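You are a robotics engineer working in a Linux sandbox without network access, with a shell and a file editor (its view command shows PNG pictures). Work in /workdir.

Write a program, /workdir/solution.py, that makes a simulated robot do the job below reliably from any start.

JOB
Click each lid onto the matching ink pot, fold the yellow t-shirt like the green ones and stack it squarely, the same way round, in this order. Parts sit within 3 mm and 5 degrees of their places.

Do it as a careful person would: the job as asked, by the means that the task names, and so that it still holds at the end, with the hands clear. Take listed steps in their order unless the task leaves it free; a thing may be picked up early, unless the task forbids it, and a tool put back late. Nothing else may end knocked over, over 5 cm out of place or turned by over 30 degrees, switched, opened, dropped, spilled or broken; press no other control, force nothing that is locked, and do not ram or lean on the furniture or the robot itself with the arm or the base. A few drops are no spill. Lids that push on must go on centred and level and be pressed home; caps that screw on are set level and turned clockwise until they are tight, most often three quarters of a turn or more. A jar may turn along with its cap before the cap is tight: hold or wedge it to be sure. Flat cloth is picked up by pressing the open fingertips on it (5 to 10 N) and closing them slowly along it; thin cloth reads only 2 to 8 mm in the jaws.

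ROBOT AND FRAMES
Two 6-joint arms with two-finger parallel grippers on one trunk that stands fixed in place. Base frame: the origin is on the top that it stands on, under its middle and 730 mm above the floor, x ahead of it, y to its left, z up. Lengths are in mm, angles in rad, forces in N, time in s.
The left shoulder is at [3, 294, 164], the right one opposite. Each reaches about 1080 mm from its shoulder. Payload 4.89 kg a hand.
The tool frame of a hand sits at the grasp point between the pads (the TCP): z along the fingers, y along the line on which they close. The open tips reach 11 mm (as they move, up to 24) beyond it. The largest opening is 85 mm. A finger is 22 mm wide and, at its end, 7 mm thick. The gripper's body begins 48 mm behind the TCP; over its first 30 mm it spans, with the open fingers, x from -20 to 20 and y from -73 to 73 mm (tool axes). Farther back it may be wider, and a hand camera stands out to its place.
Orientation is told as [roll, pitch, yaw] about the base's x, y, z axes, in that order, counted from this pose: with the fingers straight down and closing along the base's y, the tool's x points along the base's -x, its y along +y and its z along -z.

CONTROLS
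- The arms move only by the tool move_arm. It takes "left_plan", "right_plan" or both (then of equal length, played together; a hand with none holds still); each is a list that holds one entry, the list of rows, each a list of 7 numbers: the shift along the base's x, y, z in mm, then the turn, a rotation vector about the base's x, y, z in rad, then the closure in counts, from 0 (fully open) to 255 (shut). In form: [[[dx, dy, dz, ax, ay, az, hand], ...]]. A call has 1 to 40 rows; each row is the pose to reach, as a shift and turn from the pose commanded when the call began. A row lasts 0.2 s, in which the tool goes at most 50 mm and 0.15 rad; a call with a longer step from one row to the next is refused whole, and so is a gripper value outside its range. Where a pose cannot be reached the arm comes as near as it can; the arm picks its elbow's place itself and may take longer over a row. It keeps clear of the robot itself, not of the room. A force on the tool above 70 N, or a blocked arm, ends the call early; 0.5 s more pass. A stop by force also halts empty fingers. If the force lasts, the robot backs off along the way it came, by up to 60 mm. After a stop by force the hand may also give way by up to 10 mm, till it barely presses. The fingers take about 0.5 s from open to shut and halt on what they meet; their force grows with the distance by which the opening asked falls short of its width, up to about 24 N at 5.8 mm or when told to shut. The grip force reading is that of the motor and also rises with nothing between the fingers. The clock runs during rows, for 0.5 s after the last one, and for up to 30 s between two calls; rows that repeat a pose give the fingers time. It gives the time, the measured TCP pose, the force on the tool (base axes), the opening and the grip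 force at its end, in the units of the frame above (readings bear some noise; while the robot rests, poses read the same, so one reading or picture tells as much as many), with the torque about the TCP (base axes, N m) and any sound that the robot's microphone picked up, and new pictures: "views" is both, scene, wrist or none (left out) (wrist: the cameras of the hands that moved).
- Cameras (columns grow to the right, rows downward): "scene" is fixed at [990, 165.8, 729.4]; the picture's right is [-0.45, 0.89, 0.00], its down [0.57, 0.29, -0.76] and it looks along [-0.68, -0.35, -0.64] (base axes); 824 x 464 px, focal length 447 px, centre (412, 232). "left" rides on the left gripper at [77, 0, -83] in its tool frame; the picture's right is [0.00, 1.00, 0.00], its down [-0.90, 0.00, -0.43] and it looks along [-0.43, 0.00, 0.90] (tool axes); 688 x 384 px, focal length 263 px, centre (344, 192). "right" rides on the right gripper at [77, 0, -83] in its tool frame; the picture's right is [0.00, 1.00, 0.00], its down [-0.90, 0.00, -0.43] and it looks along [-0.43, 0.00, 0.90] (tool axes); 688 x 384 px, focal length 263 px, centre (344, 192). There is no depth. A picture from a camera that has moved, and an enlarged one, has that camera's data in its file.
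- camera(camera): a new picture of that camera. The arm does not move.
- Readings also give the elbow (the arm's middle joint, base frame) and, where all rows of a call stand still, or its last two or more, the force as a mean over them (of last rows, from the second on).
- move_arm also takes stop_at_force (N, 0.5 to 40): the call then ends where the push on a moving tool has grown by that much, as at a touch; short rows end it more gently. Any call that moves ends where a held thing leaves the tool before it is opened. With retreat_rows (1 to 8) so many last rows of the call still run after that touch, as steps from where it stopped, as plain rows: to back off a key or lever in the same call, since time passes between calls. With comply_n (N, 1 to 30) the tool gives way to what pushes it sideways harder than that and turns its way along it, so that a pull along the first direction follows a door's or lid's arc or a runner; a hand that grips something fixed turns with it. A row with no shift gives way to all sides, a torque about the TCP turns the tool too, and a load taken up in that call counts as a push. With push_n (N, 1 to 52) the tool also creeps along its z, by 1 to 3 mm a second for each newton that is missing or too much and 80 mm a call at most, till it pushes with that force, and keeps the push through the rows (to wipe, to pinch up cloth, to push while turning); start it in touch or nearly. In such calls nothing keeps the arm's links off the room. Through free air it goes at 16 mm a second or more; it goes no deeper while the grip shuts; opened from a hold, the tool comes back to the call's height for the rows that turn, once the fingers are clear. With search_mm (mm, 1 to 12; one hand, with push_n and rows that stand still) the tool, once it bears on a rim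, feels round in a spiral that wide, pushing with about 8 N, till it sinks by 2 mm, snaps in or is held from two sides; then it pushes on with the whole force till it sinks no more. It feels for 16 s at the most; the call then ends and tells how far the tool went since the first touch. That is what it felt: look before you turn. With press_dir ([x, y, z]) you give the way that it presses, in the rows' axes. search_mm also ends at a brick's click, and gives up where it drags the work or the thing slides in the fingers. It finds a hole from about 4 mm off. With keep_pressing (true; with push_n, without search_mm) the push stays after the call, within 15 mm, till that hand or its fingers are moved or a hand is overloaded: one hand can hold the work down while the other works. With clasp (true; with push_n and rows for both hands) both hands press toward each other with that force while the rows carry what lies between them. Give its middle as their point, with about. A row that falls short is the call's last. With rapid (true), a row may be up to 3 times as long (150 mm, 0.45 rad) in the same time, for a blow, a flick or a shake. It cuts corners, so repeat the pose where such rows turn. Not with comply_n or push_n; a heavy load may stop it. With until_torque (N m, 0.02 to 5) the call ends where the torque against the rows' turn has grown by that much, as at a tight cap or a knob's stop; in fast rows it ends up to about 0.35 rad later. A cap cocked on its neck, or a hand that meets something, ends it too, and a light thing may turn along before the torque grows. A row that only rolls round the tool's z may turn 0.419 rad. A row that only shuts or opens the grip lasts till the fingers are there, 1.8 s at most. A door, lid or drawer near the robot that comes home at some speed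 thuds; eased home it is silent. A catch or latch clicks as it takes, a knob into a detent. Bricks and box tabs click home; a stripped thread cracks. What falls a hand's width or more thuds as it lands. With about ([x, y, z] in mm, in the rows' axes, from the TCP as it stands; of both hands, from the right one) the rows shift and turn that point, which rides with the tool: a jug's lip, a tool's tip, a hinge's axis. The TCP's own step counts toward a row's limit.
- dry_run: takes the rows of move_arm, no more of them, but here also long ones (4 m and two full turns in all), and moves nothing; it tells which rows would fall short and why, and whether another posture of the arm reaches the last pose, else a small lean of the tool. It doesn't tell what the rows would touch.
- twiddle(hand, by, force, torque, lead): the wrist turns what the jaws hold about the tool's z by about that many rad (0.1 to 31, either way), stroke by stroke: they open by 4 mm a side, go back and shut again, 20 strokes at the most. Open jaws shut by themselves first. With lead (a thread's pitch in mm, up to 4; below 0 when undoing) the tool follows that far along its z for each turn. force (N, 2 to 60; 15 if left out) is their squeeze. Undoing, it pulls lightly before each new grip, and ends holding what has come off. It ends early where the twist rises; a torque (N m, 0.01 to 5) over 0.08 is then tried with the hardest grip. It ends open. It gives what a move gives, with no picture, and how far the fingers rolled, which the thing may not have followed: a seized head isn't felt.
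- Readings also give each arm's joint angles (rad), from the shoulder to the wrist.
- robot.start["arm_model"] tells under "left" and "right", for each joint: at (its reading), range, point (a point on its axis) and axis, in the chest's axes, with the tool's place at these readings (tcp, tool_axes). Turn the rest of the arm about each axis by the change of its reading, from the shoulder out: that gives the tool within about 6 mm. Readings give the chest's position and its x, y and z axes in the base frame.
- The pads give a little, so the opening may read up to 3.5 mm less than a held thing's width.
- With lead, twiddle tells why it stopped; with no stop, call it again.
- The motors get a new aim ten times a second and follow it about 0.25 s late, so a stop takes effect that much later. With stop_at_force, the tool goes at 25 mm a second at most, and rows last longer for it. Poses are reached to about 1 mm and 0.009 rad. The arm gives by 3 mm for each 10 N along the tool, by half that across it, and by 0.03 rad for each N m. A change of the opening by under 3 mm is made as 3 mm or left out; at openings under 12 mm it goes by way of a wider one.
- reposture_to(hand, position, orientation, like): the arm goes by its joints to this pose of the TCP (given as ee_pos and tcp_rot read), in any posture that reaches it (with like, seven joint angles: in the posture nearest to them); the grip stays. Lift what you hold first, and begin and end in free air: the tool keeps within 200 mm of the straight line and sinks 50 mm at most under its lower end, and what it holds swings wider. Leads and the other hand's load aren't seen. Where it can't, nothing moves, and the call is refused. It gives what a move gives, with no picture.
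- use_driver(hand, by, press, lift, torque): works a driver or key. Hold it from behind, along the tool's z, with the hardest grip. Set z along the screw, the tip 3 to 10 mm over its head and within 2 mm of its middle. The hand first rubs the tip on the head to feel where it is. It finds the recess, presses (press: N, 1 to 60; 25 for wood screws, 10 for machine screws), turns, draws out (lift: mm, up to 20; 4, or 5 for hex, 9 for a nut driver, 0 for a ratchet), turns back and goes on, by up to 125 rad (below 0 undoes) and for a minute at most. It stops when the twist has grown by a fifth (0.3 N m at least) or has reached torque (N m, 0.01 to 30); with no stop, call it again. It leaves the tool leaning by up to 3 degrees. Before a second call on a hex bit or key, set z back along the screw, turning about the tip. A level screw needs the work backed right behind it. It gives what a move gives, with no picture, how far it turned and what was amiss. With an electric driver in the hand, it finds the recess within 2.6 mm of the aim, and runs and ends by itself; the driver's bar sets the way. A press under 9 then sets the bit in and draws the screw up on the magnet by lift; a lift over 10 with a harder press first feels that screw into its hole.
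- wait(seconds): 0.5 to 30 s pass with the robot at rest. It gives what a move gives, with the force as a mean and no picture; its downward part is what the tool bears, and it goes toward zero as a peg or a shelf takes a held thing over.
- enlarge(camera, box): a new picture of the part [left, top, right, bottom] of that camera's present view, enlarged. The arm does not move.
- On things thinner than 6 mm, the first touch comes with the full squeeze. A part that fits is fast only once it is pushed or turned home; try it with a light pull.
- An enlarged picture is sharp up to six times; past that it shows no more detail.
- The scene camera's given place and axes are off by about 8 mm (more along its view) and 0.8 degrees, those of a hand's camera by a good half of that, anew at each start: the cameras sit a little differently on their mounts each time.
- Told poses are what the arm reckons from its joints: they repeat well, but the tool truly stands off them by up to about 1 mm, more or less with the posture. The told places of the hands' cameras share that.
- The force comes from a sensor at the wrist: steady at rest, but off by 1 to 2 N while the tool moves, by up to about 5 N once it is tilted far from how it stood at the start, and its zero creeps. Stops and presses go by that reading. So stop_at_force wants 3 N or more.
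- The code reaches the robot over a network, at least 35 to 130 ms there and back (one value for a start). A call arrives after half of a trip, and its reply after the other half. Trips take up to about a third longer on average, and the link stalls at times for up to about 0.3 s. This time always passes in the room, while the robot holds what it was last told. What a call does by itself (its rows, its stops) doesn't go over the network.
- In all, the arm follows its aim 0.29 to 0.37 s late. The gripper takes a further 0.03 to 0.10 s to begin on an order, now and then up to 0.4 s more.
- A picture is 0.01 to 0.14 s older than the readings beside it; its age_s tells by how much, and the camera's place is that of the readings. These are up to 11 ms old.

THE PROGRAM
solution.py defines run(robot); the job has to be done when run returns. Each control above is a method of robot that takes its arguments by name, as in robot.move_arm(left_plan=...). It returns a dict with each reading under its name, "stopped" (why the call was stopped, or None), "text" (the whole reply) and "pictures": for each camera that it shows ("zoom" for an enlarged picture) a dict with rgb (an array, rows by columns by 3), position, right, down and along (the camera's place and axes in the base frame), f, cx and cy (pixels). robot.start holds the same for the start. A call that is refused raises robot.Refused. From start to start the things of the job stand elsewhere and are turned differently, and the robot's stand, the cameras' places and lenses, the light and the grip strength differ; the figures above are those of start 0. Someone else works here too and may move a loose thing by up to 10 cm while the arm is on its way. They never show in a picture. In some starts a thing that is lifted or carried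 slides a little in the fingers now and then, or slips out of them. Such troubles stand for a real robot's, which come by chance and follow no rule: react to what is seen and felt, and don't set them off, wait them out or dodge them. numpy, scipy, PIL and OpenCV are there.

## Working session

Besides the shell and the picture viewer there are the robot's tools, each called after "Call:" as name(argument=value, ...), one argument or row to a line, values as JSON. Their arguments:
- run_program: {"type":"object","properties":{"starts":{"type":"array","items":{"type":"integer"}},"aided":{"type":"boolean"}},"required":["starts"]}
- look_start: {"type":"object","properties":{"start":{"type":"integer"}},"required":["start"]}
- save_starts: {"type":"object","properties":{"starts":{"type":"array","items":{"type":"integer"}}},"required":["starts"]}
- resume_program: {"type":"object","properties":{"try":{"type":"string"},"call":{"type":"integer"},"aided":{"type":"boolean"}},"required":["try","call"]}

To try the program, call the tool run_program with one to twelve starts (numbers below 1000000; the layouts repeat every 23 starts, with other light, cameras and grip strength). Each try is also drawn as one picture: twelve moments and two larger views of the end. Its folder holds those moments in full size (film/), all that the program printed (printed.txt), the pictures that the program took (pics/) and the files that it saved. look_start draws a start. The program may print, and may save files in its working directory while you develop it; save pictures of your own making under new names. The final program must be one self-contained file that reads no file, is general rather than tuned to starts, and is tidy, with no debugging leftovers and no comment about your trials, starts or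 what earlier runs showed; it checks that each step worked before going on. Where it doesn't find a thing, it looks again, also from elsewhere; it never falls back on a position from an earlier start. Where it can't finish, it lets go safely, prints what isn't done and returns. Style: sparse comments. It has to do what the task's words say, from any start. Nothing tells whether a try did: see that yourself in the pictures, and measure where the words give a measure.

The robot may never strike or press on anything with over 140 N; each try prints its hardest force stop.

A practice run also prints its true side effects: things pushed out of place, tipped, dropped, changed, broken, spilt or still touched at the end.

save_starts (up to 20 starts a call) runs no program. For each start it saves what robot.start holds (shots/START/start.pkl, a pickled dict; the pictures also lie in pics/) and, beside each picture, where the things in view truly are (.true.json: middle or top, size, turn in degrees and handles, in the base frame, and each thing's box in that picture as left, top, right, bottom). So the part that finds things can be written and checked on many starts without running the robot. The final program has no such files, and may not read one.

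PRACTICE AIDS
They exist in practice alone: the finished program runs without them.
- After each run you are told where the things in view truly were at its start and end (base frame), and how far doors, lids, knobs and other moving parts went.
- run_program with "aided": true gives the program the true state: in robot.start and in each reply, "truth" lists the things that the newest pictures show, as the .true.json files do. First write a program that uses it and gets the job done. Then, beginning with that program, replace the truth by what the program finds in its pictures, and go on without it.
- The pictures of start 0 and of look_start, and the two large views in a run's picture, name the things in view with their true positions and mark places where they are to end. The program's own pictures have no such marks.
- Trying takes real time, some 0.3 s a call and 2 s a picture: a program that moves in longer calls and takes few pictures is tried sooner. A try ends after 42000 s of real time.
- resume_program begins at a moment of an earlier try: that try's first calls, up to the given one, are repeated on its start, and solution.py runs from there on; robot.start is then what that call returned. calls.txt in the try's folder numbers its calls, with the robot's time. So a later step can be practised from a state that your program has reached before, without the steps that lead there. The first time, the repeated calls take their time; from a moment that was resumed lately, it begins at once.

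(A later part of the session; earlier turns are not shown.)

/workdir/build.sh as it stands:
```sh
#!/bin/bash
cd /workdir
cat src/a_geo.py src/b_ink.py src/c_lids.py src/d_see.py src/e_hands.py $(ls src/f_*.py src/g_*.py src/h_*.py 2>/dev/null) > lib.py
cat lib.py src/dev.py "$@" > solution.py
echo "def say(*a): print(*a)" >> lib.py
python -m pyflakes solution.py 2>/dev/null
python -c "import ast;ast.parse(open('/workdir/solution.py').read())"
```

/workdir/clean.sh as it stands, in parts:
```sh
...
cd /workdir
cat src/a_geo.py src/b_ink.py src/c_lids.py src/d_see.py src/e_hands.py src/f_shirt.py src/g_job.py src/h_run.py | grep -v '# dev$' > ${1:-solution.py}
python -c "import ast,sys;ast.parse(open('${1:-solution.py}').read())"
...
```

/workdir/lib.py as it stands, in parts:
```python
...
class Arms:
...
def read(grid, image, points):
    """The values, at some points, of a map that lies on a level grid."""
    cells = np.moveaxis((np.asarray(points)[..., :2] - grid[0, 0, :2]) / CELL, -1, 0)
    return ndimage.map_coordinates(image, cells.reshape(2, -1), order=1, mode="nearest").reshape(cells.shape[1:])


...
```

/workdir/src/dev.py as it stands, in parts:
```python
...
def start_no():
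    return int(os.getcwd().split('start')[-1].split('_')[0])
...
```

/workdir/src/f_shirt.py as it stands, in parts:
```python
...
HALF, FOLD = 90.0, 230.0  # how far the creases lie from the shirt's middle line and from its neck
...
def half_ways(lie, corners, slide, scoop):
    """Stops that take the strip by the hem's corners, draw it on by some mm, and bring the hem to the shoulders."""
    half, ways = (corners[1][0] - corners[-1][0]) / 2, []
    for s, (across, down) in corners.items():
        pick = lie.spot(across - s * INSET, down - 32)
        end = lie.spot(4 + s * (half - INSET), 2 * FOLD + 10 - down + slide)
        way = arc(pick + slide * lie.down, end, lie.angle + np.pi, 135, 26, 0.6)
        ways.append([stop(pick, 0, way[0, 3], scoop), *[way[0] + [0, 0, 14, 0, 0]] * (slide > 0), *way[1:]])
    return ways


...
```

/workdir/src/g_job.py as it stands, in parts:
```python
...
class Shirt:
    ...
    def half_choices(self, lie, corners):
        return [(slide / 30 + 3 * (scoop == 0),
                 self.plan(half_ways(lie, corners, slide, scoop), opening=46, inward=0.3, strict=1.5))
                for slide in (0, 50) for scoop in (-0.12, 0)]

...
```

```bash
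cd /workdir; sed -n 215,420p src/c_lids.py; cat src/l6.py
```

```text
            hand, yaw, pitch, parking, _ = choice
            p, r = lid_grasp(top, normal, yaw, pitch)
            if not arms.enter(hand, hover(p, r), r, parking, counts(52)):
                continue
            if examined:
                self.lids[colour] = top, normal
                return choice
            if self.measure_lid(hand, colour, top) or self.spot_lid(hand, colour, top, 200):
                if self.upturned or pitch == TURN_FROM or min(normal[2], self.lids[colour][1][2]) < 1:
                    self.examine(colour, hand)
                    examined = True
                elif norm(self.lids[colour][0] - top) < 9:
                    return choice
        return None

    def still_there(self, hand, top, normal):
        """Whether a lid lies between the fingers; one that was measured twice at the same place is taken to."""
        found, _, merit = fit_lid(self.arms.close_up(hand, top, 34), top, tip_to(normal), np.array([8, 8, 3, 0.2, 0.2]))
        say('there', found - top, round(merit, 2))  # dev
        doubted, self.doubted = self.doubted, top
        return norm(top - doubted) < 4 or merit > 0.44 and norm((found - top) * [1, 1, 0.7]) < 5.5

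    def pick(self, colour, hand, yaw, pitch):
        """Takes a lid, unless it has moved; gives its top and its normal in the tool's axes."""
        arms = self.arms
        top, normal = self.lids[colour]
        p, r = lid_grasp(top, normal, yaw, pitch)
        arms.go(hand, (p + 22 * normal, r))
        down = arms.go(hand, (p, r), step=6, stop_at_force=6) or norm(arms.pos(hand) - p) < 5
        if down and (pitch == TURN_FROM or self.still_there(hand, top, normal)):
            arms.go(hand, (arms.aim[hand][0] + bool(arms.last["stopped"]) * 2 * Z, r), (None, r, 255))
        arms.go(hand, (p + 25 * normal, r), (hover(p, r), r), step=25)
        say('picked', hand, np.degrees([yaw, pitch]), arms.width(hand), odd(arms.last))  # dev
        if not self.holding(hand):
            arms.go(hand, (hover(p, r), r, counts(52)))
            return None
        del self.lids[colour]
        return r.T @ (top - p), r.T @ normal

    def free_spots(self, z):
        """Spots between the strip and the middle of the table, the freest first."""
        middle = self.pots[self.order[2]]
        inward = heading([450, -150] - middle[:2])
        spots = [at(middle + d * level(inward + a), z) for d in (130, 180, 240) for a in (0, 0.5, -0.5)]
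        lids = [top for top, _ in self.lids.values()]
        return sorted(spots, key=lambda s: -min(70, self.off_strip(s), *(norm((s - top)[:2]) for top in lids)))

    def set_aside(self, colour, hand, pitch, held, facing):
        """Puts a held lid down on the table, where both hands reach it."""
        arms, spot = self.arms, self.free_spots(12)[0]
        _, yaw, parking = self.set_downs(hand, spot, Z, pitch, ANY_YAW)
        p, r = lid_grasp(spot, Z, yaw, pitch)
        if arms.enter(hand, hover(p, r), r, parking):
            r = turn(np.cross(r @ facing, Z)) @ r
            p = spot - r @ held
            arms.go(hand, (p + 18 * Z, r))
            arms.go(hand, (p - 8 * Z, r), step=3, stop_at_force=3)
            arms.go(hand, (None, r, counts(52)), (hover(p, r), r))
        self.lids[colour] = spot, Z

    def topplings(self, hand):
        """The best way to bring a nearly level hand just over a free spot: its cost, yaw, parking and spot."""
        ways = [(*self.set_downs(hand, spot, Z, TURN_TO, ANY_YAW), spot) for spot in self.free_spots(64)[:7]]
        return min(ways, key=lambda way: way[0])

    def turn_over(self, colour, hand, held):
        """Turns an upturned lid well past its edge and lets it topple."""
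        _, yaw, parking, spot = self.topplings(hand)
        p, r = lid_grasp(spot, Z, yaw, TURN_TO)
        if self.arms.enter(hand, p + 90 * Z, r, parking):
            self.arms.go(hand, (p - 14 * Z, r), step=5, stop_at_force=5)
            self.arms.go(hand, (None, r, counts(56)), (None, r), (None, r), (p + 90 * Z, r))
        self.lids[colour] = at(p + r @ held + 12 * r[:, 2], 13), Z

    def line_up(self, colour, hand, held, facing):
        """Measures the pot's rim and the held lid in one picture; gives the lid's place in the hand, or None."""
        arms = self.arms
        tcp, axes = arms.pose(hand)
        pic = arms.close_up(hand, 0.4 * self.pots[colour] + 0.6 * (tcp + axes @ held), 54)
        frame = np.stack([np.cross(axes[:, 1], axes @ facing), axes[:, 1], axes @ facing], 1)
        top, up, merit = fit_lid(pic, tcp + axes @ held, frame, np.array([9, 2.5, 5, 0.4, 0.08]), 0.01)
        rim, tilt, quality = fit_round(pic, "pot", colour, self.pots[colour], self.normal, 2.0)
        say('seat', colour, 'rim', rim - self.pots[colour], round(np.degrees(np.arccos(tilt[2])), 1), round(quality, 2), 'lid', axes.T @ (top - tcp) - held, np.degrees(axes.T @ up - facing)[:2], round(merit, 2), 'err', arms.err(colour, top, up), arms.perr(self.order.index(colour), rim))  # dev
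        snap('seat_%s_%d' % (colour, arms.last['time_s']), pic)  # dev
        if quality < 0.6 or abs(rim[2] - self.pots[colour][2]) > 8:
            self.follow_strip((hand,))
            return None
        shift = at(rim - self.pots[colour], 0)
        self.pots = {c: place + shift for c, place in self.pots.items()}
        self.pots[colour], self.normal = rim, tilt if tilt[2] < np.cos(0.05) else Z
        return (axes.T @ (top - tcp), axes.T @ up) if merit > 0.45 else (held, facing)

    def lower(self, hand, p, r, held):
        """Lowers a held lid toward its seated pose; on the rim it rocks a little, and then tries beside it."""
        arms, normal = self.arms, self.normal
        rim = 6.8
        arms.go(hand, (p + 20 * normal, r))
        for shift in ((0, 0), (0, 2), (0, -2), (2, 0), (-2, 0)):
            aim = p + np.cross(normal, np.cross(r @ [*shift, 0], normal))
            arms.go(hand, *[(aim + (rim + 5) * normal, r)] * 3)
            aim = aim - np.cross(normal, np.cross(arms.pos(hand) - aim, normal)).clip(-1.5, 1.5)
            arms.go(hand, (aim + (rim + 4) * normal, r), (aim - 8 * normal, r), step=2, stop_at_force=3.5)
            height = (arms.pos(hand) - p) @ normal
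            say('touch', shift, round(height, 1), odd(arms.last)[1:])  # dev
            if not arms.last["stopped"] or not self.holding(hand) or height > 12:
                break
            rim = max(rim, height)
            if height > rim - 4.8:
                mouth = r @ held - 10 * normal
                rocks = [turn(0.07 * (k < 14) * tip_to(normal) @ level(k * np.pi / 4)) for k in range(16)]
                arms.follow({hand: [(arms.aim[hand][0] + mouth - rock @ mouth, rock @ r, 255) for rock in rocks]},
                            push_n=6, press_dir=(-normal).tolist())
                height = (arms.pos(hand) - p) @ normal
                say('rocked', round(height, 1), odd(arms.last))  # dev
            if arms.heard("snap") or height < rim - 4 and self.holding(hand):
                return True
            arms.go(hand, (arms.pos(hand) + (rim + 5 - height) * normal, r))
        arms.go(hand, (p + 35 * normal, r))
        return False

    def seat(self, colour, hand, pitch, held, facing):
        """Sets a held lid on its pot, and lets go only if it has sunk over the neck; gives its top."""
        arms = self.arms
        arms.sounds.clear()
        for attempt in range(3):
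            yaws = self.pot_yaws()[attempt // 2::1 + attempt // 2]
            _, yaw, parking = self.set_downs(hand, self.pots[colour] + 3 * Z, self.normal, pitch, yaws)
            p, r = lid_grasp(self.pots[colour] + 3 * Z, self.normal, yaw, pitch)
            arms.enter(hand, hover(p, r), r, parking)
            if not self.holding(hand):
                return None
            place = self.line_up(colour, hand, held, facing)
            if place is None:
                continue
            held, facing = place
            r = tip_to(self.normal) @ tool(yaw, pitch)
            skew = np.cross(r @ facing, self.normal)
            if norm(skew) > 0.35:
                break
            r = turn(r[:, 1] * (skew @ r[:, 1]) * (norm(skew) > 0.04)) @ r
            if self.lower(hand, self.pots[colour] + 3 * self.normal - r @ held, r, held):
                top = arms.pos(hand) + arms.rot(hand) @ held
                arms.go(hand, (None, None, counts(48)), (None, None), (arms.aim[hand][0] + 30 * self.normal,))
                return top
        if self.holding(hand):
            self.set_aside(colour, hand, pitch, held, facing)
        return None

    def press(self, top, hands):
        """Presses the middle of a seated lid with the edge of the shut fingertips till it clicks."""
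        arms, normal = self.arms, self.normal
        shapes = np.array([(yaw, pitch) for pitch in (0.15, 0.3, 0.5) for yaw in np.arange(24) * np.pi / 12])
        r = np.array([tip_to(normal) @ tool(*shape) for shape in shapes])
        p = top - TIP_SHUT * r[..., 2] + 10 * r[..., 0]
        choices = []
        for rank, hand in enumerate(hands):
            cost, parking = arms.rate(hand, np.stack([p + 25 * normal, p], 1), r[:, None])
            cost = cost + 4 * shapes[:, 1] + rank
            choices.append((cost.min(), hand, cost.argmin(), parking[cost.argmin()]))
        _, hand, k, parking = min(choices)
        p, r = p[k], r[k]
        if hand != hands[0] or parking or norm(arms.pos(hand) - p) > 60 or norm(rotvec(r @ arms.rot(hand).T)) > 0.6:
            arms.go(hands[0], (arms.pos(hands[0]) + 50 * Z,))
            if not arms.enter(hand, p + 60 * normal, r, parking, 255):
                return False
        arms.go(hand, (p + 20 * normal, r, 255), (p + 7 * normal, r))
        arms.go(hand, (p - 8 * normal, r), step=2, stop_at_force=4)
        for push in (28, 42, 52) if arms.last["stopped"] else ():
            arms.follow({hand: [(*arms.aim[hand], 255)] * 6}, push_n=push, press_dir=(-normal).tolist())
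            say('press', hand, np.degrees(shapes[k, 1]), push, arms.pos(hand) - p, arms.force(hand), odd(arms.last))  # dev
            if arms.heard("snap"):
                break
        arms.go(hand, (p + 5 * normal, r), (p + 70 * normal, r), step=25)
        return arms.heard("snap")

    def click(self, colour, top, hand):
        """Presses a seated lid home, measuring it anew if it has not clicked; false if it must be taken up again."""
        for _ in range(3):
            if self.press(top, (hand, OTHER[hand])):
                return True
            self.follow_strip(HANDS)
            top = self.pots[colour] + 6 * Z
            hand = self.arms.view(top, 190, HANDS, 0.4) or hand
            if not self.measure_lid(hand, colour, top) or self.upturned:
                return False
            top = self.lids.pop(colour)[0]
        self.lids[colour] = top, Z
        return False

    def close(self, colour):
        for _ in range(10):
            grasp = self.approach(colour)
            held = grasp and self.pick(colour, *grasp[:3])
            if not held:
                continue
            hand, _, pitch, _, relay = grasp
            if relay:
                self.set_aside(colour, hand, pitch, *held)
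            elif pitch == TURN_FROM:
                self.turn_over(colour, hand, held[0])
            elif (top := self.seat(colour, hand, pitch, *held)) is not None:
                self.closed.add(colour)
                if self.click(colour, top, hand):
                    return
                self.closed.remove(colour)
        raise Unfinished(f"the {colour} lid has not clicked onto its pot")
def run(robot):
    A = Arms(robot); A.grip['left'] = 255
    def T(tag):
        r = robot.camera(camera='scene')
        p, R = A.pose('left')
        say(tag, [(x['centre'], x['tilt']) for x in r['truth'] if any(k in x['name'] for k in ('strip', 'green pot'))], p + TIP_SHUT * R[:, 2], np.degrees(A.last['left_tcp_rot']), A.width('left'), A.force('left'), A.last['left_wrist_torque'], odd(A.last))
        return r
    r = T('a')
    p, R = A.pose('left')
    peek(A, 'a', p - 25 * Z, 60)
    snap2('c_a', A.close_up('left', p - 25 * Z, 40))
    n = -R[:, 2]
    for k in range(4):
        A.go('left', (p + 12 * n, R, 255))
        T('up')
        if k == 1: robot.wait(seconds=10)
        if k == 2: p = p + [2, -1, 0]
        if k == 3: R = turn(1.0 * n) @ R
        A.go('left', (p + 7 * n, R))
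        A.go('left', (p - 8 * n, R), step=2, stop_at_force=4)
        for push in (28, 42):
            A.follow({'left': [(*A.aim['left'], 255)] * 6}, push_n=push, press_dir=(-n).tolist())
            T(push)
        if A.heard('snap'): break
    A.go('left', (p + 5 * n, R), (p + 70 * n, R), step=25)
```

```bash
cd /workdir; python - <<'E'
p='src/f_shirt.py'; s=open(p).read()
s=s.replace("2 * FOLD + 10 - down + slide)","2 * FOLD + 10 - 4 * s - down + slide)")
open(p,'w').write(s)
p='src/g_job.py'; s=open(p).read()
s=s.replace("opening=46, inward=0.3, strict=1.5))","opening=46, inward=0.3, strict=1.5, stiff=3.0))")
open(p,'w').write(s)
E
grep -n "FOLD + 10" -B4 -A3 src/f_shirt.py; cat src/xdev.py src/dev.py src/x16.py
```

```text
69-    """Stops that take the strip by the hem's corners, draw it on by some mm, and bring the hem to the shoulders."""
70-    half, ways = (corners[1][0] - corners[-1][0]) / 2, []
71-    for s, (across, down) in corners.items():
72-        pick = lie.spot(across - s * INSET, down - 32)
73:        end = lie.spot(4 + s * (half - INSET), 2 * FOLD + 10 - 4 * s - down + slide)
74-        way = arc(pick + slide * lie.down, end, lie.angle + np.pi, 135, 26, 0.6)
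75-        ways.append([stop(pick, 0, way[0, 3], scoop), *[way[0] + [0, 0, 14, 0, 0]] * (slide > 0), *way[1:]])
76-    return ways
N = [0]
def devlook(self, pic, shirt):
    import sys
    names = [sys._getframe(k).f_code.co_name for k in (2, 3)]
    tag = {'by_cuffs': 'T', 'spread': 'spread', 'bundle': 'home' if names[1] == 'find_stack' else 'end' if self.stacked else 'half'}.get(names[0], 'side')
    N[0] += 1
    t = truth(self.arms.robot.last_camera, 'yellow')
    keep('v_%02d%s' % (N[0], tag), pic, t)
    self.last_truth = t and t[0]
    say('look', N[0], tag, 't=%.0f' % self.arms.last['time_s'], shirt and shirt.cut, t and {k: v for k, v in t[0].items() if k in ('own_corners', 'lies_open', 'neck', 'top_z')})
def devpeek(self, tag, spot, half=260):
    N[0] += 1
    peek(self.arms, '%02d%s' % (N[0], tag), spot, half)
def devpile(self, fit, lie, pic):
    t = truth(self.arms.robot.last_camera, 'folded green')
    N[0] += 1
    keep('p_%02d' % N[0], pic, t)
    say('pile', round(fit, 2), lie.neck[:2], round(np.degrees(wrap(lie.angle)), 1), [(x['centre'][:2], x['yaw'] - 90) for x in t])
def devtruth(self, tag):
    r = self.arms.robot.camera(camera='scene')
    g, y = truth(r, 'folded green'), truth(r, 'yellow')
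    if g and y:
        t = max(g, key=lambda x: x['centre'][2]); l = Lie(t['centre'], np.radians(t['yaw'] - 90))
        say('truth', tag, 'corners', np.array(l.local(np.array(y[0]['corners']))).T.round().tolist(), 'neck', np.array(l.local(np.array(y[0]['neck']))), 'top', y[0]['top_z'], [(x['centre'][:2], x['yaw'] - 90) for x in g])
CHEAT = False
def devpair(self, pair):
    t = getattr(self, 'last_truth', None)
    if t:
        oc = np.array(t['own_corners'])
        say('pair', [['hem0', 'hem1', 'cuff2', 'cuff3'][norm((oc - p[0])[:, :2]).argmin()] + ':%.0f' % norm((oc - p[0])[:, :2]).min() for p in pair], 'apart', round(norm(pair[0][0] - pair[1][0])))
    return pair
class Spy:
    def __init__(s, robot): s.r = robot; s.last_camera = {}
    def __getattr__(s, k): return getattr(s.r, k)
    def camera(s, **k):
        s.last_camera = s.r.camera(**k); return s.last_camera

LIDS = True
def devtrouble():
    import traceback
    say(traceback.format_exc()[-600:])
import sys as _sys
COV = set()
def _line(code, n):
    if code.co_filename == _line.__code__.co_filename: COV.add(n)
    return _sys.monitoring.DISABLE
try:
    _sys.monitoring.use_tool_id(1, 'cov'); _sys.monitoring.register_callback(1, _sys.monitoring.events.LINE, _line); _sys.monitoring.set_events(1, _sys.monitoring.events.LINE)
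except Exception as e:
    say('no coverage', e)
def devend(S):
    open('cov.txt', 'w').write(' '.join(map(str, sorted(COV))))
    if S.table and S.table.pile:
        devtruth(S, 'home')
        devpeek(S, 'end', S.table.pile.lie.neck + 50 * Z, 170)
    say('end t=%.0f' % S.arms.last['time_s'])


import time, pickle, os
T0 = time.time()
LOG = open('log.txt', 'w')
def say(*a):
    print('[%.0f]' % (time.time() - T0), *a, file=LOG, flush=True)
def keep(name, pic, extra=None):
    pickle.dump((pic, extra), open(name + '.pkl', 'wb'))
def snap(name, pic):
    return
    cv2.imwrite(name + '.png', pic['rgb'][..., ::-1])
def truth(reply, name):
    return [x for x in reply.get('truth') or [] if name in x['name']]
def start_no():
    return int(os.getcwd().split('start')[-1].split('_')[0])
def odd(r):
    return [l[:150] for l in r['text'].split('\n') if not any(k in l for k in ('_ee_pos', '_rot', '_force', '_torque', '_width', 'joint angles', 'joints allow', 'elbow:', 'chest', 'time_s', 'mean force'))]
np.set_printoptions(precision=1, suppress=True, linewidth=200)
def _truth(self, name):
    r = self.robot.camera(camera='scene') if self.robot.start.get('truth') else {}
    t = truth(r, name)
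    return t[0] if t else None
def _err(self, colour, top, normal):
    t = _truth(self, colour + ' pot lid')
    return t and (top - 5.5 * normal - t['centre'], t['tilt'])
def _perr(self, k, rim):
    t = _truth(self, 'ink pot strip')
    return t and (rim - t['centre'] - 52 * (k - 2) * level(np.radians(t['yaw'] - 90)), t['tilt'])
Arms.err, Arms.perr = _err, _perr
def snap2(name, pic):
    cv2.imwrite(name + '.png', pic['rgb'][..., ::-1])
def ytruth(A, tag=''):
    r = A.robot.camera(camera='scene')
    snap2('s_' + tag, r['pictures']['scene'])
    t = truth(r, 'yellow')
    if t:
        t = t[0]
        say('truth', tag, 't=%.0f' % A.last['time_s'], {k: v for k, v in t.items() if k in ('own_corners', 'lies_open', 'neck', 'top_z', 'size', 'yaw')})
        return t
def look(A, tag, spot, distance=570, hands=HANDS, z=5.0, radius=230):
    hand = A.view(at(spot, 0), distance, hands, radius=radius)
    r = A.robot.camera(camera=hand)
    pic = corrected(r['pictures'][hand], A.mount[hand])
    pic['robot'] = robot_pixels(A, hand, pic)
    t = truth(r, 'yellow')
    keep('v_' + tag, pic, t)
    say('look', tag, hand, 't=%.0f' % A.last['time_s'], t and {k: v for k, v in t[0].items() if k in ('own_corners', 'lies_open', 'neck', 'top_z')})
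    return find_shirt(pic, spot, z=z), t and t[0]
def peek(A, tag, spot, half=260):
    pic = A.robot.camera(camera='scene')['pictures']['scene']
    pic = corrected(pic, np.zeros(8)); spot = np.array(spot, float)
    size = np.clip(pic['f'] * half / ((spot - pic['position']) @ pic['along']), 40, 230) * np.array([824 / 464, 1])
    m = np.clip(project(pic, spot), size, [824, 464] - size)
    snap2('z_' + tag, A.robot.enlarge(camera='scene', box=[int(v) for v in (*(m - size), *(m + size))])['pictures']['zoom'])

if start_no() % 2:
    LIDS = False
    _spread = Shirt.spread
    FOLDING_TRIES = 1
    def spread(self):
        self.lay_anew(_spread(self), True)
        return _spread(self)
    Shirt.spread = spread
SPREADING_TRIES = 11
FOLDING_TRIES = 1
```

```bash
cd /workdir; sed -i 's/2 \* FOLD + 10 - 4 \* s - down/2 * FOLD + 10 + 4 * s - down/' src/f_shirt.py; cat > src/x17.py <<'E'

CAST = [(0.22, -0.04), (0.22, -0.01), (-0.17, 0.03)][start_no() % 3]
_picture = Arms.picture
def picture(self, camera, box=None):
    pic = _picture(self, camera, box)
    w, g = CAST
    x = pic['rgb'].astype(float)
    y = np.clip(x * np.exp([w / 2, g, -w / 2]), 0, 255)
    k = np.clip((x - 235) / 20, 0, 1)
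    return {**pic, 'rgb': np.maximum(y, y * (1 - k) + k * x).astype(np.uint8)}
Arms.picture = picture
SPREADING_TRIES = 9
FOLDING_TRIES = 1
E
./build.sh src/xdev.py src/x17.py
```

```text
(no output)
```

Call:
run_program(
  starts=[192,194,195,196,217,279,283,284,288,289],
  aided=true,
)

```text
start 192: the program ran to its end; ended at 650 s after 265 calls; force stops 0; side effects: none; picture: runs/058_start192/film.png
truly, at the start (base frame, mm): ink pot strip middle [618.0, 74.0, 21.0], turned 94.0 degrees; green pot lid middle [551.0, 194.0, 10.0], turned -86.0 degrees; blue pot lid middle [731.0, 201.0, 11.0], turned 19.0 degrees; red pot lid middle [499.0, 133.0, 11.0], turned 46.0 degrees; purple pot lid middle [685.0, 139.0, 11.0], turned -173.0 degrees; black pot lid middle [612.0, 158.0, 11.0], turned 94.0 degrees; yellow t-shirt middle [408.0, -661.0, 33.0], its own corners (two of the hem, then the upper outer ends) [[362.0, -642.0, 1.0], [427.0, -649.0, 1.0], [494.0, -649.0, 1.0], [341.0, -695.0, 1.0]], the middle of its top edge [452.0, -661.0, 39.0], 19% lying open; folded green t-shirt middle [663.0, -575.0, 31.0], turned 92.0 degrees; inking mat middle [615.0, 116.0, 3.0], turned 94.0 degrees; folded green t-shirt middle [664.0, -580.0, 10.0], turned 90.0 degrees
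truly, at the end (base frame, mm): ink pot strip middle [621.0, 73.0, 21.0], turned 94.0 degrees; green pot lid middle [725.0, 80.0, 33.0], turned 173.0 degrees; blue pot lid middle [673.0, 76.0, 33.0], turned -68.0 degrees; red pot lid middle [621.0, 73.0, 33.0], turned 50.0 degrees; purple pot lid middle [569.0, 69.0, 33.0], turned 131.0 degrees; black pot lid middle [517.0, 66.0, 33.0], turned 98.0 degrees; yellow t-shirt middle [662.0, -574.0, 55.0], its own corners (two of the hem, then the upper outer ends) [[567.0, -616.0, 53.0], [584.0, -514.0, 48.0], [635.0, -586.0, 59.0], [607.0, -532.0, 53.0]], the middle of its top edge [548.0, -573.0, 43.0], 28% lying open; folded green t-shirt middle [654.0, -570.0, 31.0], turned 89.0 degrees; folded green t-shirt middle [653.0, -571.0, 10.0], turned 88.0 degrees
Done.

start 194: the program ran to its end; ended at 896 s after 402 calls; force stops 0; side effects: none; picture: runs/058_start194/film.png
truly, at the start (base frame, mm): ink pot strip middle [483.0, 113.0, 21.0], turned -86.0 degrees; green pot lid middle [357.0, 194.0, 11.0], turned 92.0 degrees; blue pot lid middle [544.0, 216.0, 11.0], turned -79.0 degrees; red pot lid middle [294.0, 191.0, 11.0], turned 92.0 degrees; purple pot lid middle [420.0, 220.0, 11.0], turned -174.0 degrees; black pot lid middle [300.0, 130.0, 11.0], turned 77.0 degrees; yellow t-shirt middle [153.0, -660.0, 33.0], its own corners (two of the hem, then the upper outer ends) [[104.0, -652.0, 1.0], [168.0, -644.0, 1.0], [234.0, -629.0, 1.0], [95.0, -708.0, 1.0]], the middle of its top edge [195.0, -650.0, 40.0], 18% lying open; inking mat middle [422.0, 154.0, 3.0], turned 92.0 degrees; folded green t-shirt middle [473.0, -608.0, 31.0], turned 92.0 degrees; folded green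 t-shirt middle [475.0, -612.0, 10.0], turned 90.0 degrees
truly, at the end (base frame, mm): ink pot strip middle [484.0, 114.0, 21.0], turned -86.0 degrees; green pot lid middle [380.0, 106.0, 33.0], turned 97.0 degrees; blue pot lid middle [432.0, 110.0, 33.0], turned -74.0 degrees; red pot lid middle [484.0, 114.0, 33.0], turned 97.0 degrees; purple pot lid middle [536.0, 118.0, 33.0], turned -170.0 degrees; black pot lid middle [588.0, 122.0, 33.0], turned 36.0 degrees; yellow t-shirt middle [491.0, -603.0, 57.0], its own corners (two of the hem, then the upper outer ends) [[417.0, -653.0, 53.0], [410.0, -541.0, 47.0], [442.0, -646.0, 67.0], [477.0, -587.0, 54.0]], the middle of its top edge [367.0, -607.0, 43.0], 28% lying open; folded green t-shirt middle [477.0, -599.0, 31.0], turned 93.0 degrees; folded green t-shirt middle [476.0, -602.0, 10.0], turned 91.0 degrees
Done.

start 195: the program ran to its end; ended at 631 s after 264 calls; force stops 0; side effects: none; picture: runs/058_start195/film.png
truly, at the start (base frame, mm): ink pot strip middle [527.0, 98.0, 21.0], turned 90.0 degrees; green pot lid middle [363.0, 99.0, 9.0], turned 14.0 degrees; blue pot lid middle [645.0, 161.0, 11.0], turned -71.0 degrees; red pot lid middle [407.0, 197.0, 11.0], turned 55.0 degrees; purple pot lid middle [590.0, 182.0, 11.0], turned 90.0 degrees; black pot lid middle [527.0, 182.0, 11.0], turned 90.0 degrees; yellow t-shirt middle [264.0, -613.0, 33.0], its own corners (two of the hem, then the upper outer ends) [[217.0, -598.0, 1.0], [282.0, -600.0, 1.0], [349.0, -595.0, 1.0], [200.0, -652.0, 1.0]], the middle of its top edge [308.0, -609.0, 40.0], 19% lying open; folded green t-shirt middle [560.0, -557.0, 31.0], turned 94.0 degrees; folded green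 t-shirt middle [560.0, -562.0, 10.0], turned 91.0 degrees; inking mat middle [527.0, 140.0, 3.0], turned 90.0 degrees
truly, at the end (base frame, mm): ink pot strip middle [532.0, 98.0, 21.0], turned 90.0 degrees; green pot lid middle [636.0, 98.0, 33.0], turned 13.0 degrees; blue pot lid middle [584.0, 98.0, 33.0], turned -101.0 degrees; red pot lid middle [532.0, 98.0, 33.0], turned 54.0 degrees; purple pot lid middle [480.0, 99.0, 33.0], turned 90.0 degrees; black pot lid middle [428.0, 99.0, 33.0], turned 90.0 degrees; yellow t-shirt middle [572.0, -552.0, 54.0], its own corners (two of the hem, then the upper outer ends) [[478.0, -671.0, 32.0], [496.0, -496.0, 49.0], [558.0, -571.0, 59.0], [531.0, -552.0, 47.0]], the middle of its top edge [454.0, -582.0, 42.0], 29% lying open; folded green t-shirt middle [563.0, -548.0, 31.0], turned 94.0 degrees; folded green t-shirt middle [562.0, -550.0, 10.0], turned 91.0 degrees
Done.

start 196: the program ran to its end; ended at 607 s after 256 calls; force stops 0; side effects: none; picture: runs/058_start196/film.png
truly, at the start (base frame, mm): ink pot strip middle [515.0, 108.0, 21.0], turned 90.0 degrees; green pot lid middle [450.0, 218.0, 11.0], turned -4.0 degrees; blue pot lid middle [671.0, 235.0, 8.0], turned 46.0 degrees; red pot lid middle [354.0, 183.0, 10.0], turned 52.0 degrees; purple pot lid middle [578.0, 192.0, 11.0], turned 90.0 degrees; black pot lid middle [508.0, 172.0, 11.0], turned -178.0 degrees; yellow t-shirt middle [248.0, -655.0, 33.0], its own corners (two of the hem, then the upper outer ends) [[202.0, -638.0, 1.0], [267.0, -643.0, 1.0], [334.0, -640.0, 1.0], [183.0, -691.0, 1.0]], the middle of its top edge [292.0, -653.0, 39.0], 18% lying open; inking mat middle [515.0, 150.0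, 3.0], turned 90.0 degrees; folded green t-shirt middle [569.0, -590.0, 31.0], turned 93.0 degrees; folded green t-shirt middle [569.0, -594.0, 10.0], turned 91.0 degrees
truly, at the end (base frame, mm): ink pot strip middle [521.0, 109.0, 21.0], turned 89.0 degrees; green pot lid middle [625.0, 108.0, 33.0], turned -15.0 degrees; blue pot lid middle [573.0, 109.0, 33.0], turned -13.0 degrees; red pot lid middle [521.0, 109.0, 33.0], turned 51.0 degrees; purple pot lid middle [469.0, 110.0, 33.0], turned 90.0 degrees; black pot lid middle [417.0, 111.0, 33.0], turned 137.0 degrees; yellow t-shirt middle [577.0, -576.0, 53.0], its own corners (two of the hem, then the upper outer ends) [[506.0, -676.0, 52.0], [500.0, -543.0, 52.0], [520.0, -619.0, 52.0], [546.0, -547.0, 56.0]], the middle of its top edge [455.0, -579.0, 41.0], 31% lying open; folded green t-shirt middle [571.0, -581.0, 31.0], turned 92.0 degrees; folded green t-shirt middle [571.0, -583.0, 10.0], turned 90.0 degrees
Done.

start 217: the program ran to its end; ended at 694 s after 271 calls; force stops 0; side effects: none; picture: runs/058_start217/film.png
truly, at the start (base frame, mm): ink pot strip middle [483.0, 113.0, 21.0], turned -86.0 degrees; green pot lid middle [357.0, 194.0, 11.0], turned 92.0 degrees; blue pot lid middle [544.0, 216.0, 11.0], turned -79.0 degrees; red pot lid middle [294.0, 191.0, 11.0], turned 92.0 degrees; purple pot lid middle [420.0, 220.0, 11.0], turned -174.0 degrees; black pot lid middle [300.0, 130.0, 11.0], turned 77.0 degrees; yellow t-shirt middle [153.0, -660.0, 33.0], its own corners (two of the hem, then the upper outer ends) [[104.0, -652.0, 1.0], [168.0, -644.0, 1.0], [234.0, -629.0, 1.0], [95.0, -708.0, 1.0]], the middle of its top edge [195.0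, -650.0, 40.0], 18% lying open; folded green t-shirt middle [473.0, -608.0, 31.0], turned 92.0 degrees; folded green t-shirt middle [475.0, -612.0, 10.0], turned 90.0 degrees; inking mat middle [422.0, 154.0, 3.0], turned 92.0 degrees
truly, at the end (base frame, mm): ink pot strip middle [484.0, 115.0, 21.0], turned -86.0 degrees; green pot lid middle [380.0, 107.0, 33.0], turned 97.0 degrees; blue pot lid middle [432.0, 111.0, 33.0], turned -74.0 degrees; red pot lid middle [484.0, 115.0, 33.0], turned 82.0 degrees; purple pot lid middle [536.0, 119.0, 33.0], turned 175.0 degrees; black pot lid middle [588.0, 123.0, 33.0], turned 36.0 degrees; yellow t-shirt middle [496.0, -599.0, 57.0], its own corners (two of the hem, then the upper outer ends) [[421.0, -607.0, 48.0], [426.0, -545.0, 49.0], [456.0, -634.0, 62.0], [471.0, -551.0, 57.0]], the middle of its top edge [371.0, -606.0, 43.0], 27% lying open; folded green t-shirt middle [477.0, -599.0, 31.0], turned 93.0 degrees
  return _methods._mean(a, axis=axis, dtype=dtype,
  ret = ret.dtype.type(ret / rcount)
Not done: the shirt (the pile is not back in its place)

start 279: the program ran to its end; ended at 737 s after 281 calls; force stops 0; side effects: none; picture: runs/058_start279/film.png
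truly, at the start (base frame, mm): ink pot strip middle [255.0, 85.0, 21.0], turned -92.0 degrees; green pot lid middle [324.0, 193.0, 11.0], turned -7.0 degrees; blue pot lid middle [394.0, 186.0, 11.0], turned -46.0 degrees; red pot lid middle [262.0, 172.0, 11.0], turned -152.0 degrees; purple pot lid middle [448.0, 97.0, 11.0], turned 8.0 degrees; black pot lid middle [528.0, 94.0, 11.0], turned 163.0 degrees; yellow t-shirt middle [169.0, -639.0, 33.0], its own corners (two of the hem, then the upper outer ends) [[120.0, -630.0, 1.0], [185.0, -624.0, 1.0], [251.0, -610.0, 1.0], [110.0, -686.0, 1.0]], the middle of its top edge [211.0, -630.0, 39.0], 18% lying open; folded green t-shirt middle [481.0, -642.0, 31.0], turned 92.0 degrees; folded green t-shirt middle [482.0, -646.0, 10.0], turned 89.0 degrees; inking mat middle [412.0, 135.0, 3.0], turned 89.0 degrees
truly, at the end (base frame, mm): ink pot strip middle [260.0, 87.0, 21.0], turned -92.0 degrees; green pot lid middle [156.0, 91.0, 33.0], turned -28.0 degrees; blue pot lid middle [208.0, 89.0, 33.0], turned -48.0 degrees; red pot lid middle [260.0, 87.0, 33.0], turned -155.0 degrees; purple pot lid middle [312.0, 85.0, 33.0], turned 7.0 degrees; black pot lid middle [364.0, 84.0, 33.0], turned 162.0 degrees; yellow t-shirt middle [372.0, -204.0, 12.0], its own corners (two of the hem, then the upper outer ends) [[278.0, -206.0, 54.0], [214.0, -148.0, 18.0], [434.0, -256.0, 15.0], [415.0, -178.0, 28.0]], the middle of its top edge [526.0, -283.0, 2.0], 38% lying open
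Not done: the shirt (the shirt does not lie neatly folded on the pile)

start 283: the program ran to its end; ended at 663 s after 262 calls; force stops 0; side effects: none; picture: runs/058_start283/film.png
truly, at the start (base frame, mm): ink pot strip middle [579.0, 74.0, 21.0], turned 100.0 degrees; green pot lid middle [502.0, 146.0, 11.0], turned 100.0 degrees; blue pot lid middle [716.0, 180.0, 11.0], turned 130.0 degrees; red pot lid middle [418.0, 107.0, 11.0], turned -110.0 degrees; purple pot lid middle [626.0, 168.0, 11.0], turned 100.0 degrees; black pot lid middle [552.0, 173.0, 11.0], turned 104.0 degrees; yellow t-shirt middle [336.0, -602.0, 33.0], its own corners (two of the hem, then the upper outer ends) [[294.0, -575.0, 1.0], [357.0, -594.0, 1.0], [423.0, -605.0, 1.0], [264.0, -624.0, 1.0]], the middle of its top edge [379.0, -609.0, 39.0], 18% lying open; inking mat middle [572.0, 116.0, 3.0], turned 100.0 degrees; folded green t-shirt middle [613.0, -605.0, 31.0], turned 89.0 degrees; folded green t-shirt middle [615.0, -607.0, 10.0], turned 87.0 degrees
truly, at the end (base frame, mm): ink pot strip middle [583.0, 79.0, 21.0], turned 101.0 degrees; green pot lid middle [685.0, 98.0, 33.0], turned 96.0 degrees; blue pot lid middle [634.0, 88.0, 33.0], turned 125.0 degrees; red pot lid middle [583.0, 79.0, 33.0], turned -115.0 degrees; purple pot lid middle [532.0, 69.0, 33.0], turned 93.0 degrees; black pot lid middle [481.0, 59.0, 33.0], turned 99.0 degrees; yellow t-shirt middle [610.0, -602.0, 55.0], its own corners (two of the hem, then the upper outer ends) [[516.0, -645.0, 47.0], [546.0, -541.0, 46.0], [585.0, -613.0, 51.0], [564.0, -555.0, 50.0]], the middle of its top edge [485.0, -593.0, 42.0], 28% lying open; folded green t-shirt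 middle [602.0, -599.0, 31.0], turned 87.0 degrees; folded green t-shirt middle [601.0, -598.0, 10.0], turned 86.0 degrees
Done.

start 284: the program ran to its end; ended at 636 s after 264 calls; force stops 0; side effects: none; picture: runs/058_start284/film.png
truly, at the start (base frame, mm): ink pot strip middle [618.0, 74.0, 21.0], turned 94.0 degrees; green pot lid middle [551.0, 194.0, 10.0], turned -86.0 degrees; blue pot lid middle [731.0, 201.0, 11.0], turned 19.0 degrees; red pot lid middle [499.0, 133.0, 11.0], turned 46.0 degrees; purple pot lid middle [685.0, 139.0, 11.0], turned -173.0 degrees; black pot lid middle [612.0, 158.0, 11.0], turned 94.0 degrees; yellow t-shirt middle [408.0, -661.0, 33.0], its own corners (two of the hem, then the upper outer ends) [[362.0, -642.0, 1.0], [427.0, -649.0, 1.0], [494.0, -649.0, 1.0], [341.0, -695.0, 1.0]], the middle of its top edge [452.0, -661.0, 39.0], 19% lying open; inking mat middle [615.0, 116.0, 3.0], turned 94.0 degrees
truly, at the end (base frame, mm): ink pot strip middle [619.0, 72.0, 21.0], turned 94.0 degrees; green pot lid middle [723.0, 79.0, 33.0], turned -166.0 degrees; blue pot lid middle [671.0, 76.0, 33.0], turned -74.0 degrees; red pot lid middle [619.0, 72.0, 33.0], turned 49.0 degrees; purple pot lid middle [568.0, 69.0, 33.0], turned 131.0 degrees; black pot lid middle [516.0, 65.0, 33.0], turned 98.0 degrees; yellow t-shirt middle [654.0, -574.0, 54.0], its own corners (two of the hem, then the upper outer ends) [[572.0, -616.0, 47.0], [597.0, -505.0, 49.0], [607.0, -594.0, 51.0], [611.0, -537.0, 52.0]], the middle of its top edge [537.0, -561.0, 28.0], 28% lying open; folded green t-shirt middle [656.0, -573.0, 31.0], turned 89.0 degrees; folded green t-shirt middle [652.0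, -571.0, 10.0], turned 87.0 degrees
Done.

start 288: the program ran to its end; ended at 666 s after 271 calls; force stops 0; side effects: none; picture: runs/058_start288/film.png
truly, at the start (base frame, mm): ink pot strip middle [515.0, 108.0, 21.0], turned 90.0 degrees; green pot lid middle [450.0, 218.0, 11.0], turned -4.0 degrees; blue pot lid middle [671.0, 235.0, 8.0], turned 46.0 degrees; red pot lid middle [354.0, 183.0, 10.0], turned 52.0 degrees; purple pot lid middle [578.0, 192.0, 11.0], turned 90.0 degrees; black pot lid middle [508.0, 172.0, 11.0], turned -178.0 degrees; yellow t-shirt middle [248.0, -655.0, 33.0], its own corners (two of the hem, then the upper outer ends) [[202.0, -638.0, 1.0], [267.0, -643.0, 1.0], [334.0, -640.0, 1.0], [183.0, -691.0, 1.0]], the middle of its top edge [292.0, -653.0, 39.0], 18% lying open; inking mat middle [515.0, 150.0, 3.0], turned 90.0 degrees; folded green t-shirt middle [569.0, -590.0, 31.0], turned 93.0 degrees; folded green t-shirt middle [569.0, -594.0, 10.0], turned 91.0 degrees
truly, at the end (base frame, mm): ink pot strip middle [520.0, 108.0, 21.0], turned 90.0 degrees; green pot lid middle [624.0, 107.0, 33.0], turned -4.0 degrees; blue pot lid middle [572.0, 107.0, 33.0], turned -14.0 degrees; red pot lid middle [520.0, 108.0, 33.0], turned 53.0 degrees; purple pot lid middle [468.0, 108.0, 33.0], turned 89.0 degrees; black pot lid middle [416.0, 109.0, 33.0], turned -133.0 degrees; yellow t-shirt middle [578.0, -583.0, 53.0], its own corners (two of the hem, then the upper outer ends) [[483.0, -638.0, 49.0], [497.0, -530.0, 52.0], [529.0, -621.0, 54.0], [524.0, -550.0, 49.0]], the middle of its top edge [463.0, -575.0, 43.0], 29% lying open; folded green t-shirt middle [575.0, -581.0,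 31.0], turned 93.0 degrees; folded green t-shirt middle [574.0, -584.0, 10.0], turned 92.0 degrees
Done.

start 289: the program ran to its end; ended at 763 s after 287 calls; force stops 0; side effects: none; picture: runs/058_start289/film.png
truly, at the start (base frame, mm): ink pot strip middle [527.0, 63.0, 21.0], turned 80.0 degrees; green pot lid middle [478.0, 179.0, 11.0], turned 126.0 degrees; blue pot lid middle [725.0, 151.0, 9.0], turned 110.0 degrees; red pot lid middle [410.0, 188.0, 11.0], turned -160.0 degrees; purple pot lid middle [644.0, 187.0, 11.0], turned -167.0 degrees; black pot lid middle [570.0, 181.0, 11.0], turned -73.0 degrees; yellow t-shirt middle [301.0, -618.0, 33.0], its own corners (two of the hem, then the upper outer ends) [[252.0, -607.0, 1.0], [317.0, -603.0, 1.0], [383.0, -591.0, 1.0], [241.0, -663.0, 1.0]], the middle of its top edge [343.0, -610.0, 40.0], 18% lying open; inking mat middle [560.0, 142.0, 3.0], turned 90.0 degrees; folded green t-shirt middle [610.0, -588.0, 31.0], turned 94.0 degrees; folded green t-shirt middle [609.0, -594.0, 10.0], turned 92.0 degrees
truly, at the end (base frame, mm): ink pot strip middle [531.0, 61.0, 20.0], turned 81.0 degrees; green pot lid middle [633.0, 43.0, 30.0], turned 111.0 degrees; blue pot lid middle [582.0, 51.0, 31.0], turned 98.0 degrees; red pot lid middle [531.0, 59.0, 32.0], turned -172.0 degrees; purple pot lid middle [479.0, 67.0, 34.0], turned -161.0 degrees; black pot lid middle [428.0, 76.0, 35.0], turned -82.0 degrees; yellow t-shirt middle [605.0, -577.0, 54.0], its own corners (two of the hem, then the upper outer ends) [[522.0, -633.0, 47.0], [548.0, -483.0, 40.0], [581.0, -597.0, 50.0], [548.0, -535.0, 46.0]], the middle of its top edge [481.0, -567.0, 39.0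], 30% lying open; folded green t-shirt middle [598.0, -581.0, 10.0], turned 89.0 degrees
Done.
```

```bash
cd /workdir && ls src tmp | head -120 && cat build.sh clean.sh && wc -l src/*.py
```

```text
src:
a_geo.py
b_ink.py
body.py
c_lids.py
core.py
d_see.py
dev.py
e1.py
e2.py
e3.py
e4.py
e5.py
e6.py
e7.py
e_hands.py
f_shirt.py
g_job.py
h_run.py
kin.py
l1.py
l2.py
l3.py
l4.py
l5.py
l6.py
vis.py
x1.py
x10.py
x11.py
x12.py
x13.py
x14.py
x15.py
x16.py
x17.py
x2.py
x3.py
x4.py
x5.py
x6.py
x7.py
x8.py
x9.py
xdev.py

tmp:
a.png
a26.png
b.png
b204.png
b211.png
bd.py
bg.py
bt.py
bv.py
c1.py
c2.py
c3.py
c4.py
cal.pkl
cal12.pkl
cal13.pkl
cal15.pkl
cal17.pkl
clean.py
clean_before.py
clip.py
cov.py
d1.py
en.py
ends_053.txt
ends_057.txt
ex.py
fa.py
fe.py
fit.py
fit2.py
fm.py
fp.py
ft.py
gp.py
grid.py
h1.py
h2.py
h3.py
h4.py
h5.py
h6.py
h7.py
km.py
lay.py
layouts.pkl
lg.sh
lib_old.py
lint.py
m.png
m0.png
m1.png
m1.txt
m2.png
m2.txt
m3.png
mf.py
mk.py
mock.py
ms.py
mv.py
o.py
o1.txt
o2.txt
pc.py
pc2.py
pf.py
pk.py
pl.py
pole.py
pr.py
pr2.py
pv.py
#!/bin/bash
cd /workdir
cat src/a_geo.py src/b_ink.py src/c_lids.py src/d_see.py src/e_hands.py $(ls src/f_*.py src/g_*.py src/h_*.py 2>/dev/null) > lib.py
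cat lib.py src/dev.py "$@" > solution.py
echo "def say(*a): print(*a)" >> lib.py
python -m pyflakes solution.py 2>/dev/null
python -c "import ast;ast.parse(open('/workdir/solution.py').read())"
#!/bin/bash
cd /workdir
cat src/a_geo.py src/b_ink.py src/c_lids.py src/d_see.py src/e_hands.py src/f_shirt.py src/g_job.py src/h_run.py | grep -v '# dev$' > ${1:-solution.py}
python -c "import ast,sys;ast.parse(open('${1:-solution.py}').read())"
wc ${1:-solution.py}
   476 src/a_geo.py
   201 src/b_ink.py
    30 src/body.py
   420 src/c_lids.py
   105 src/core.py
   378 src/d_see.py
    55 src/dev.py
    17 src/e1.py
    14 src/e2.py
    20 src/e3.py
    23 src/e4.py
    13 src/e5.py
    68 src/e6.py
    21 src/e7.py
   238 src/e_hands.py
   169 src/f_shirt.py
   615 src/g_job.py
    37 src/h_run.py
    53 src/kin.py
    33 src/l1.py
    35 src/l2.py
    25 src/l3.py
     3 src/l4.py
    52 src/l5.py
    25 src/l6.py
    17 src/vis.py
    54 src/x1.py
    14 src/x10.py
     4 src/x11.py
     5 src/x12.py
    13 src/x13.py
    20 src/x14.py
    18 src/x15.py
    11 src/x16.py
    13 src/x17.py
    68 src/x2.py
    96 src/x3.py
    36 src/x4.py
    44 src/x5.py
    16 src/x6.py
    46 src/x7.py
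    73 src/x8.py
    21 src/x9.py
    56 src/xdev.py
  3751 total
```

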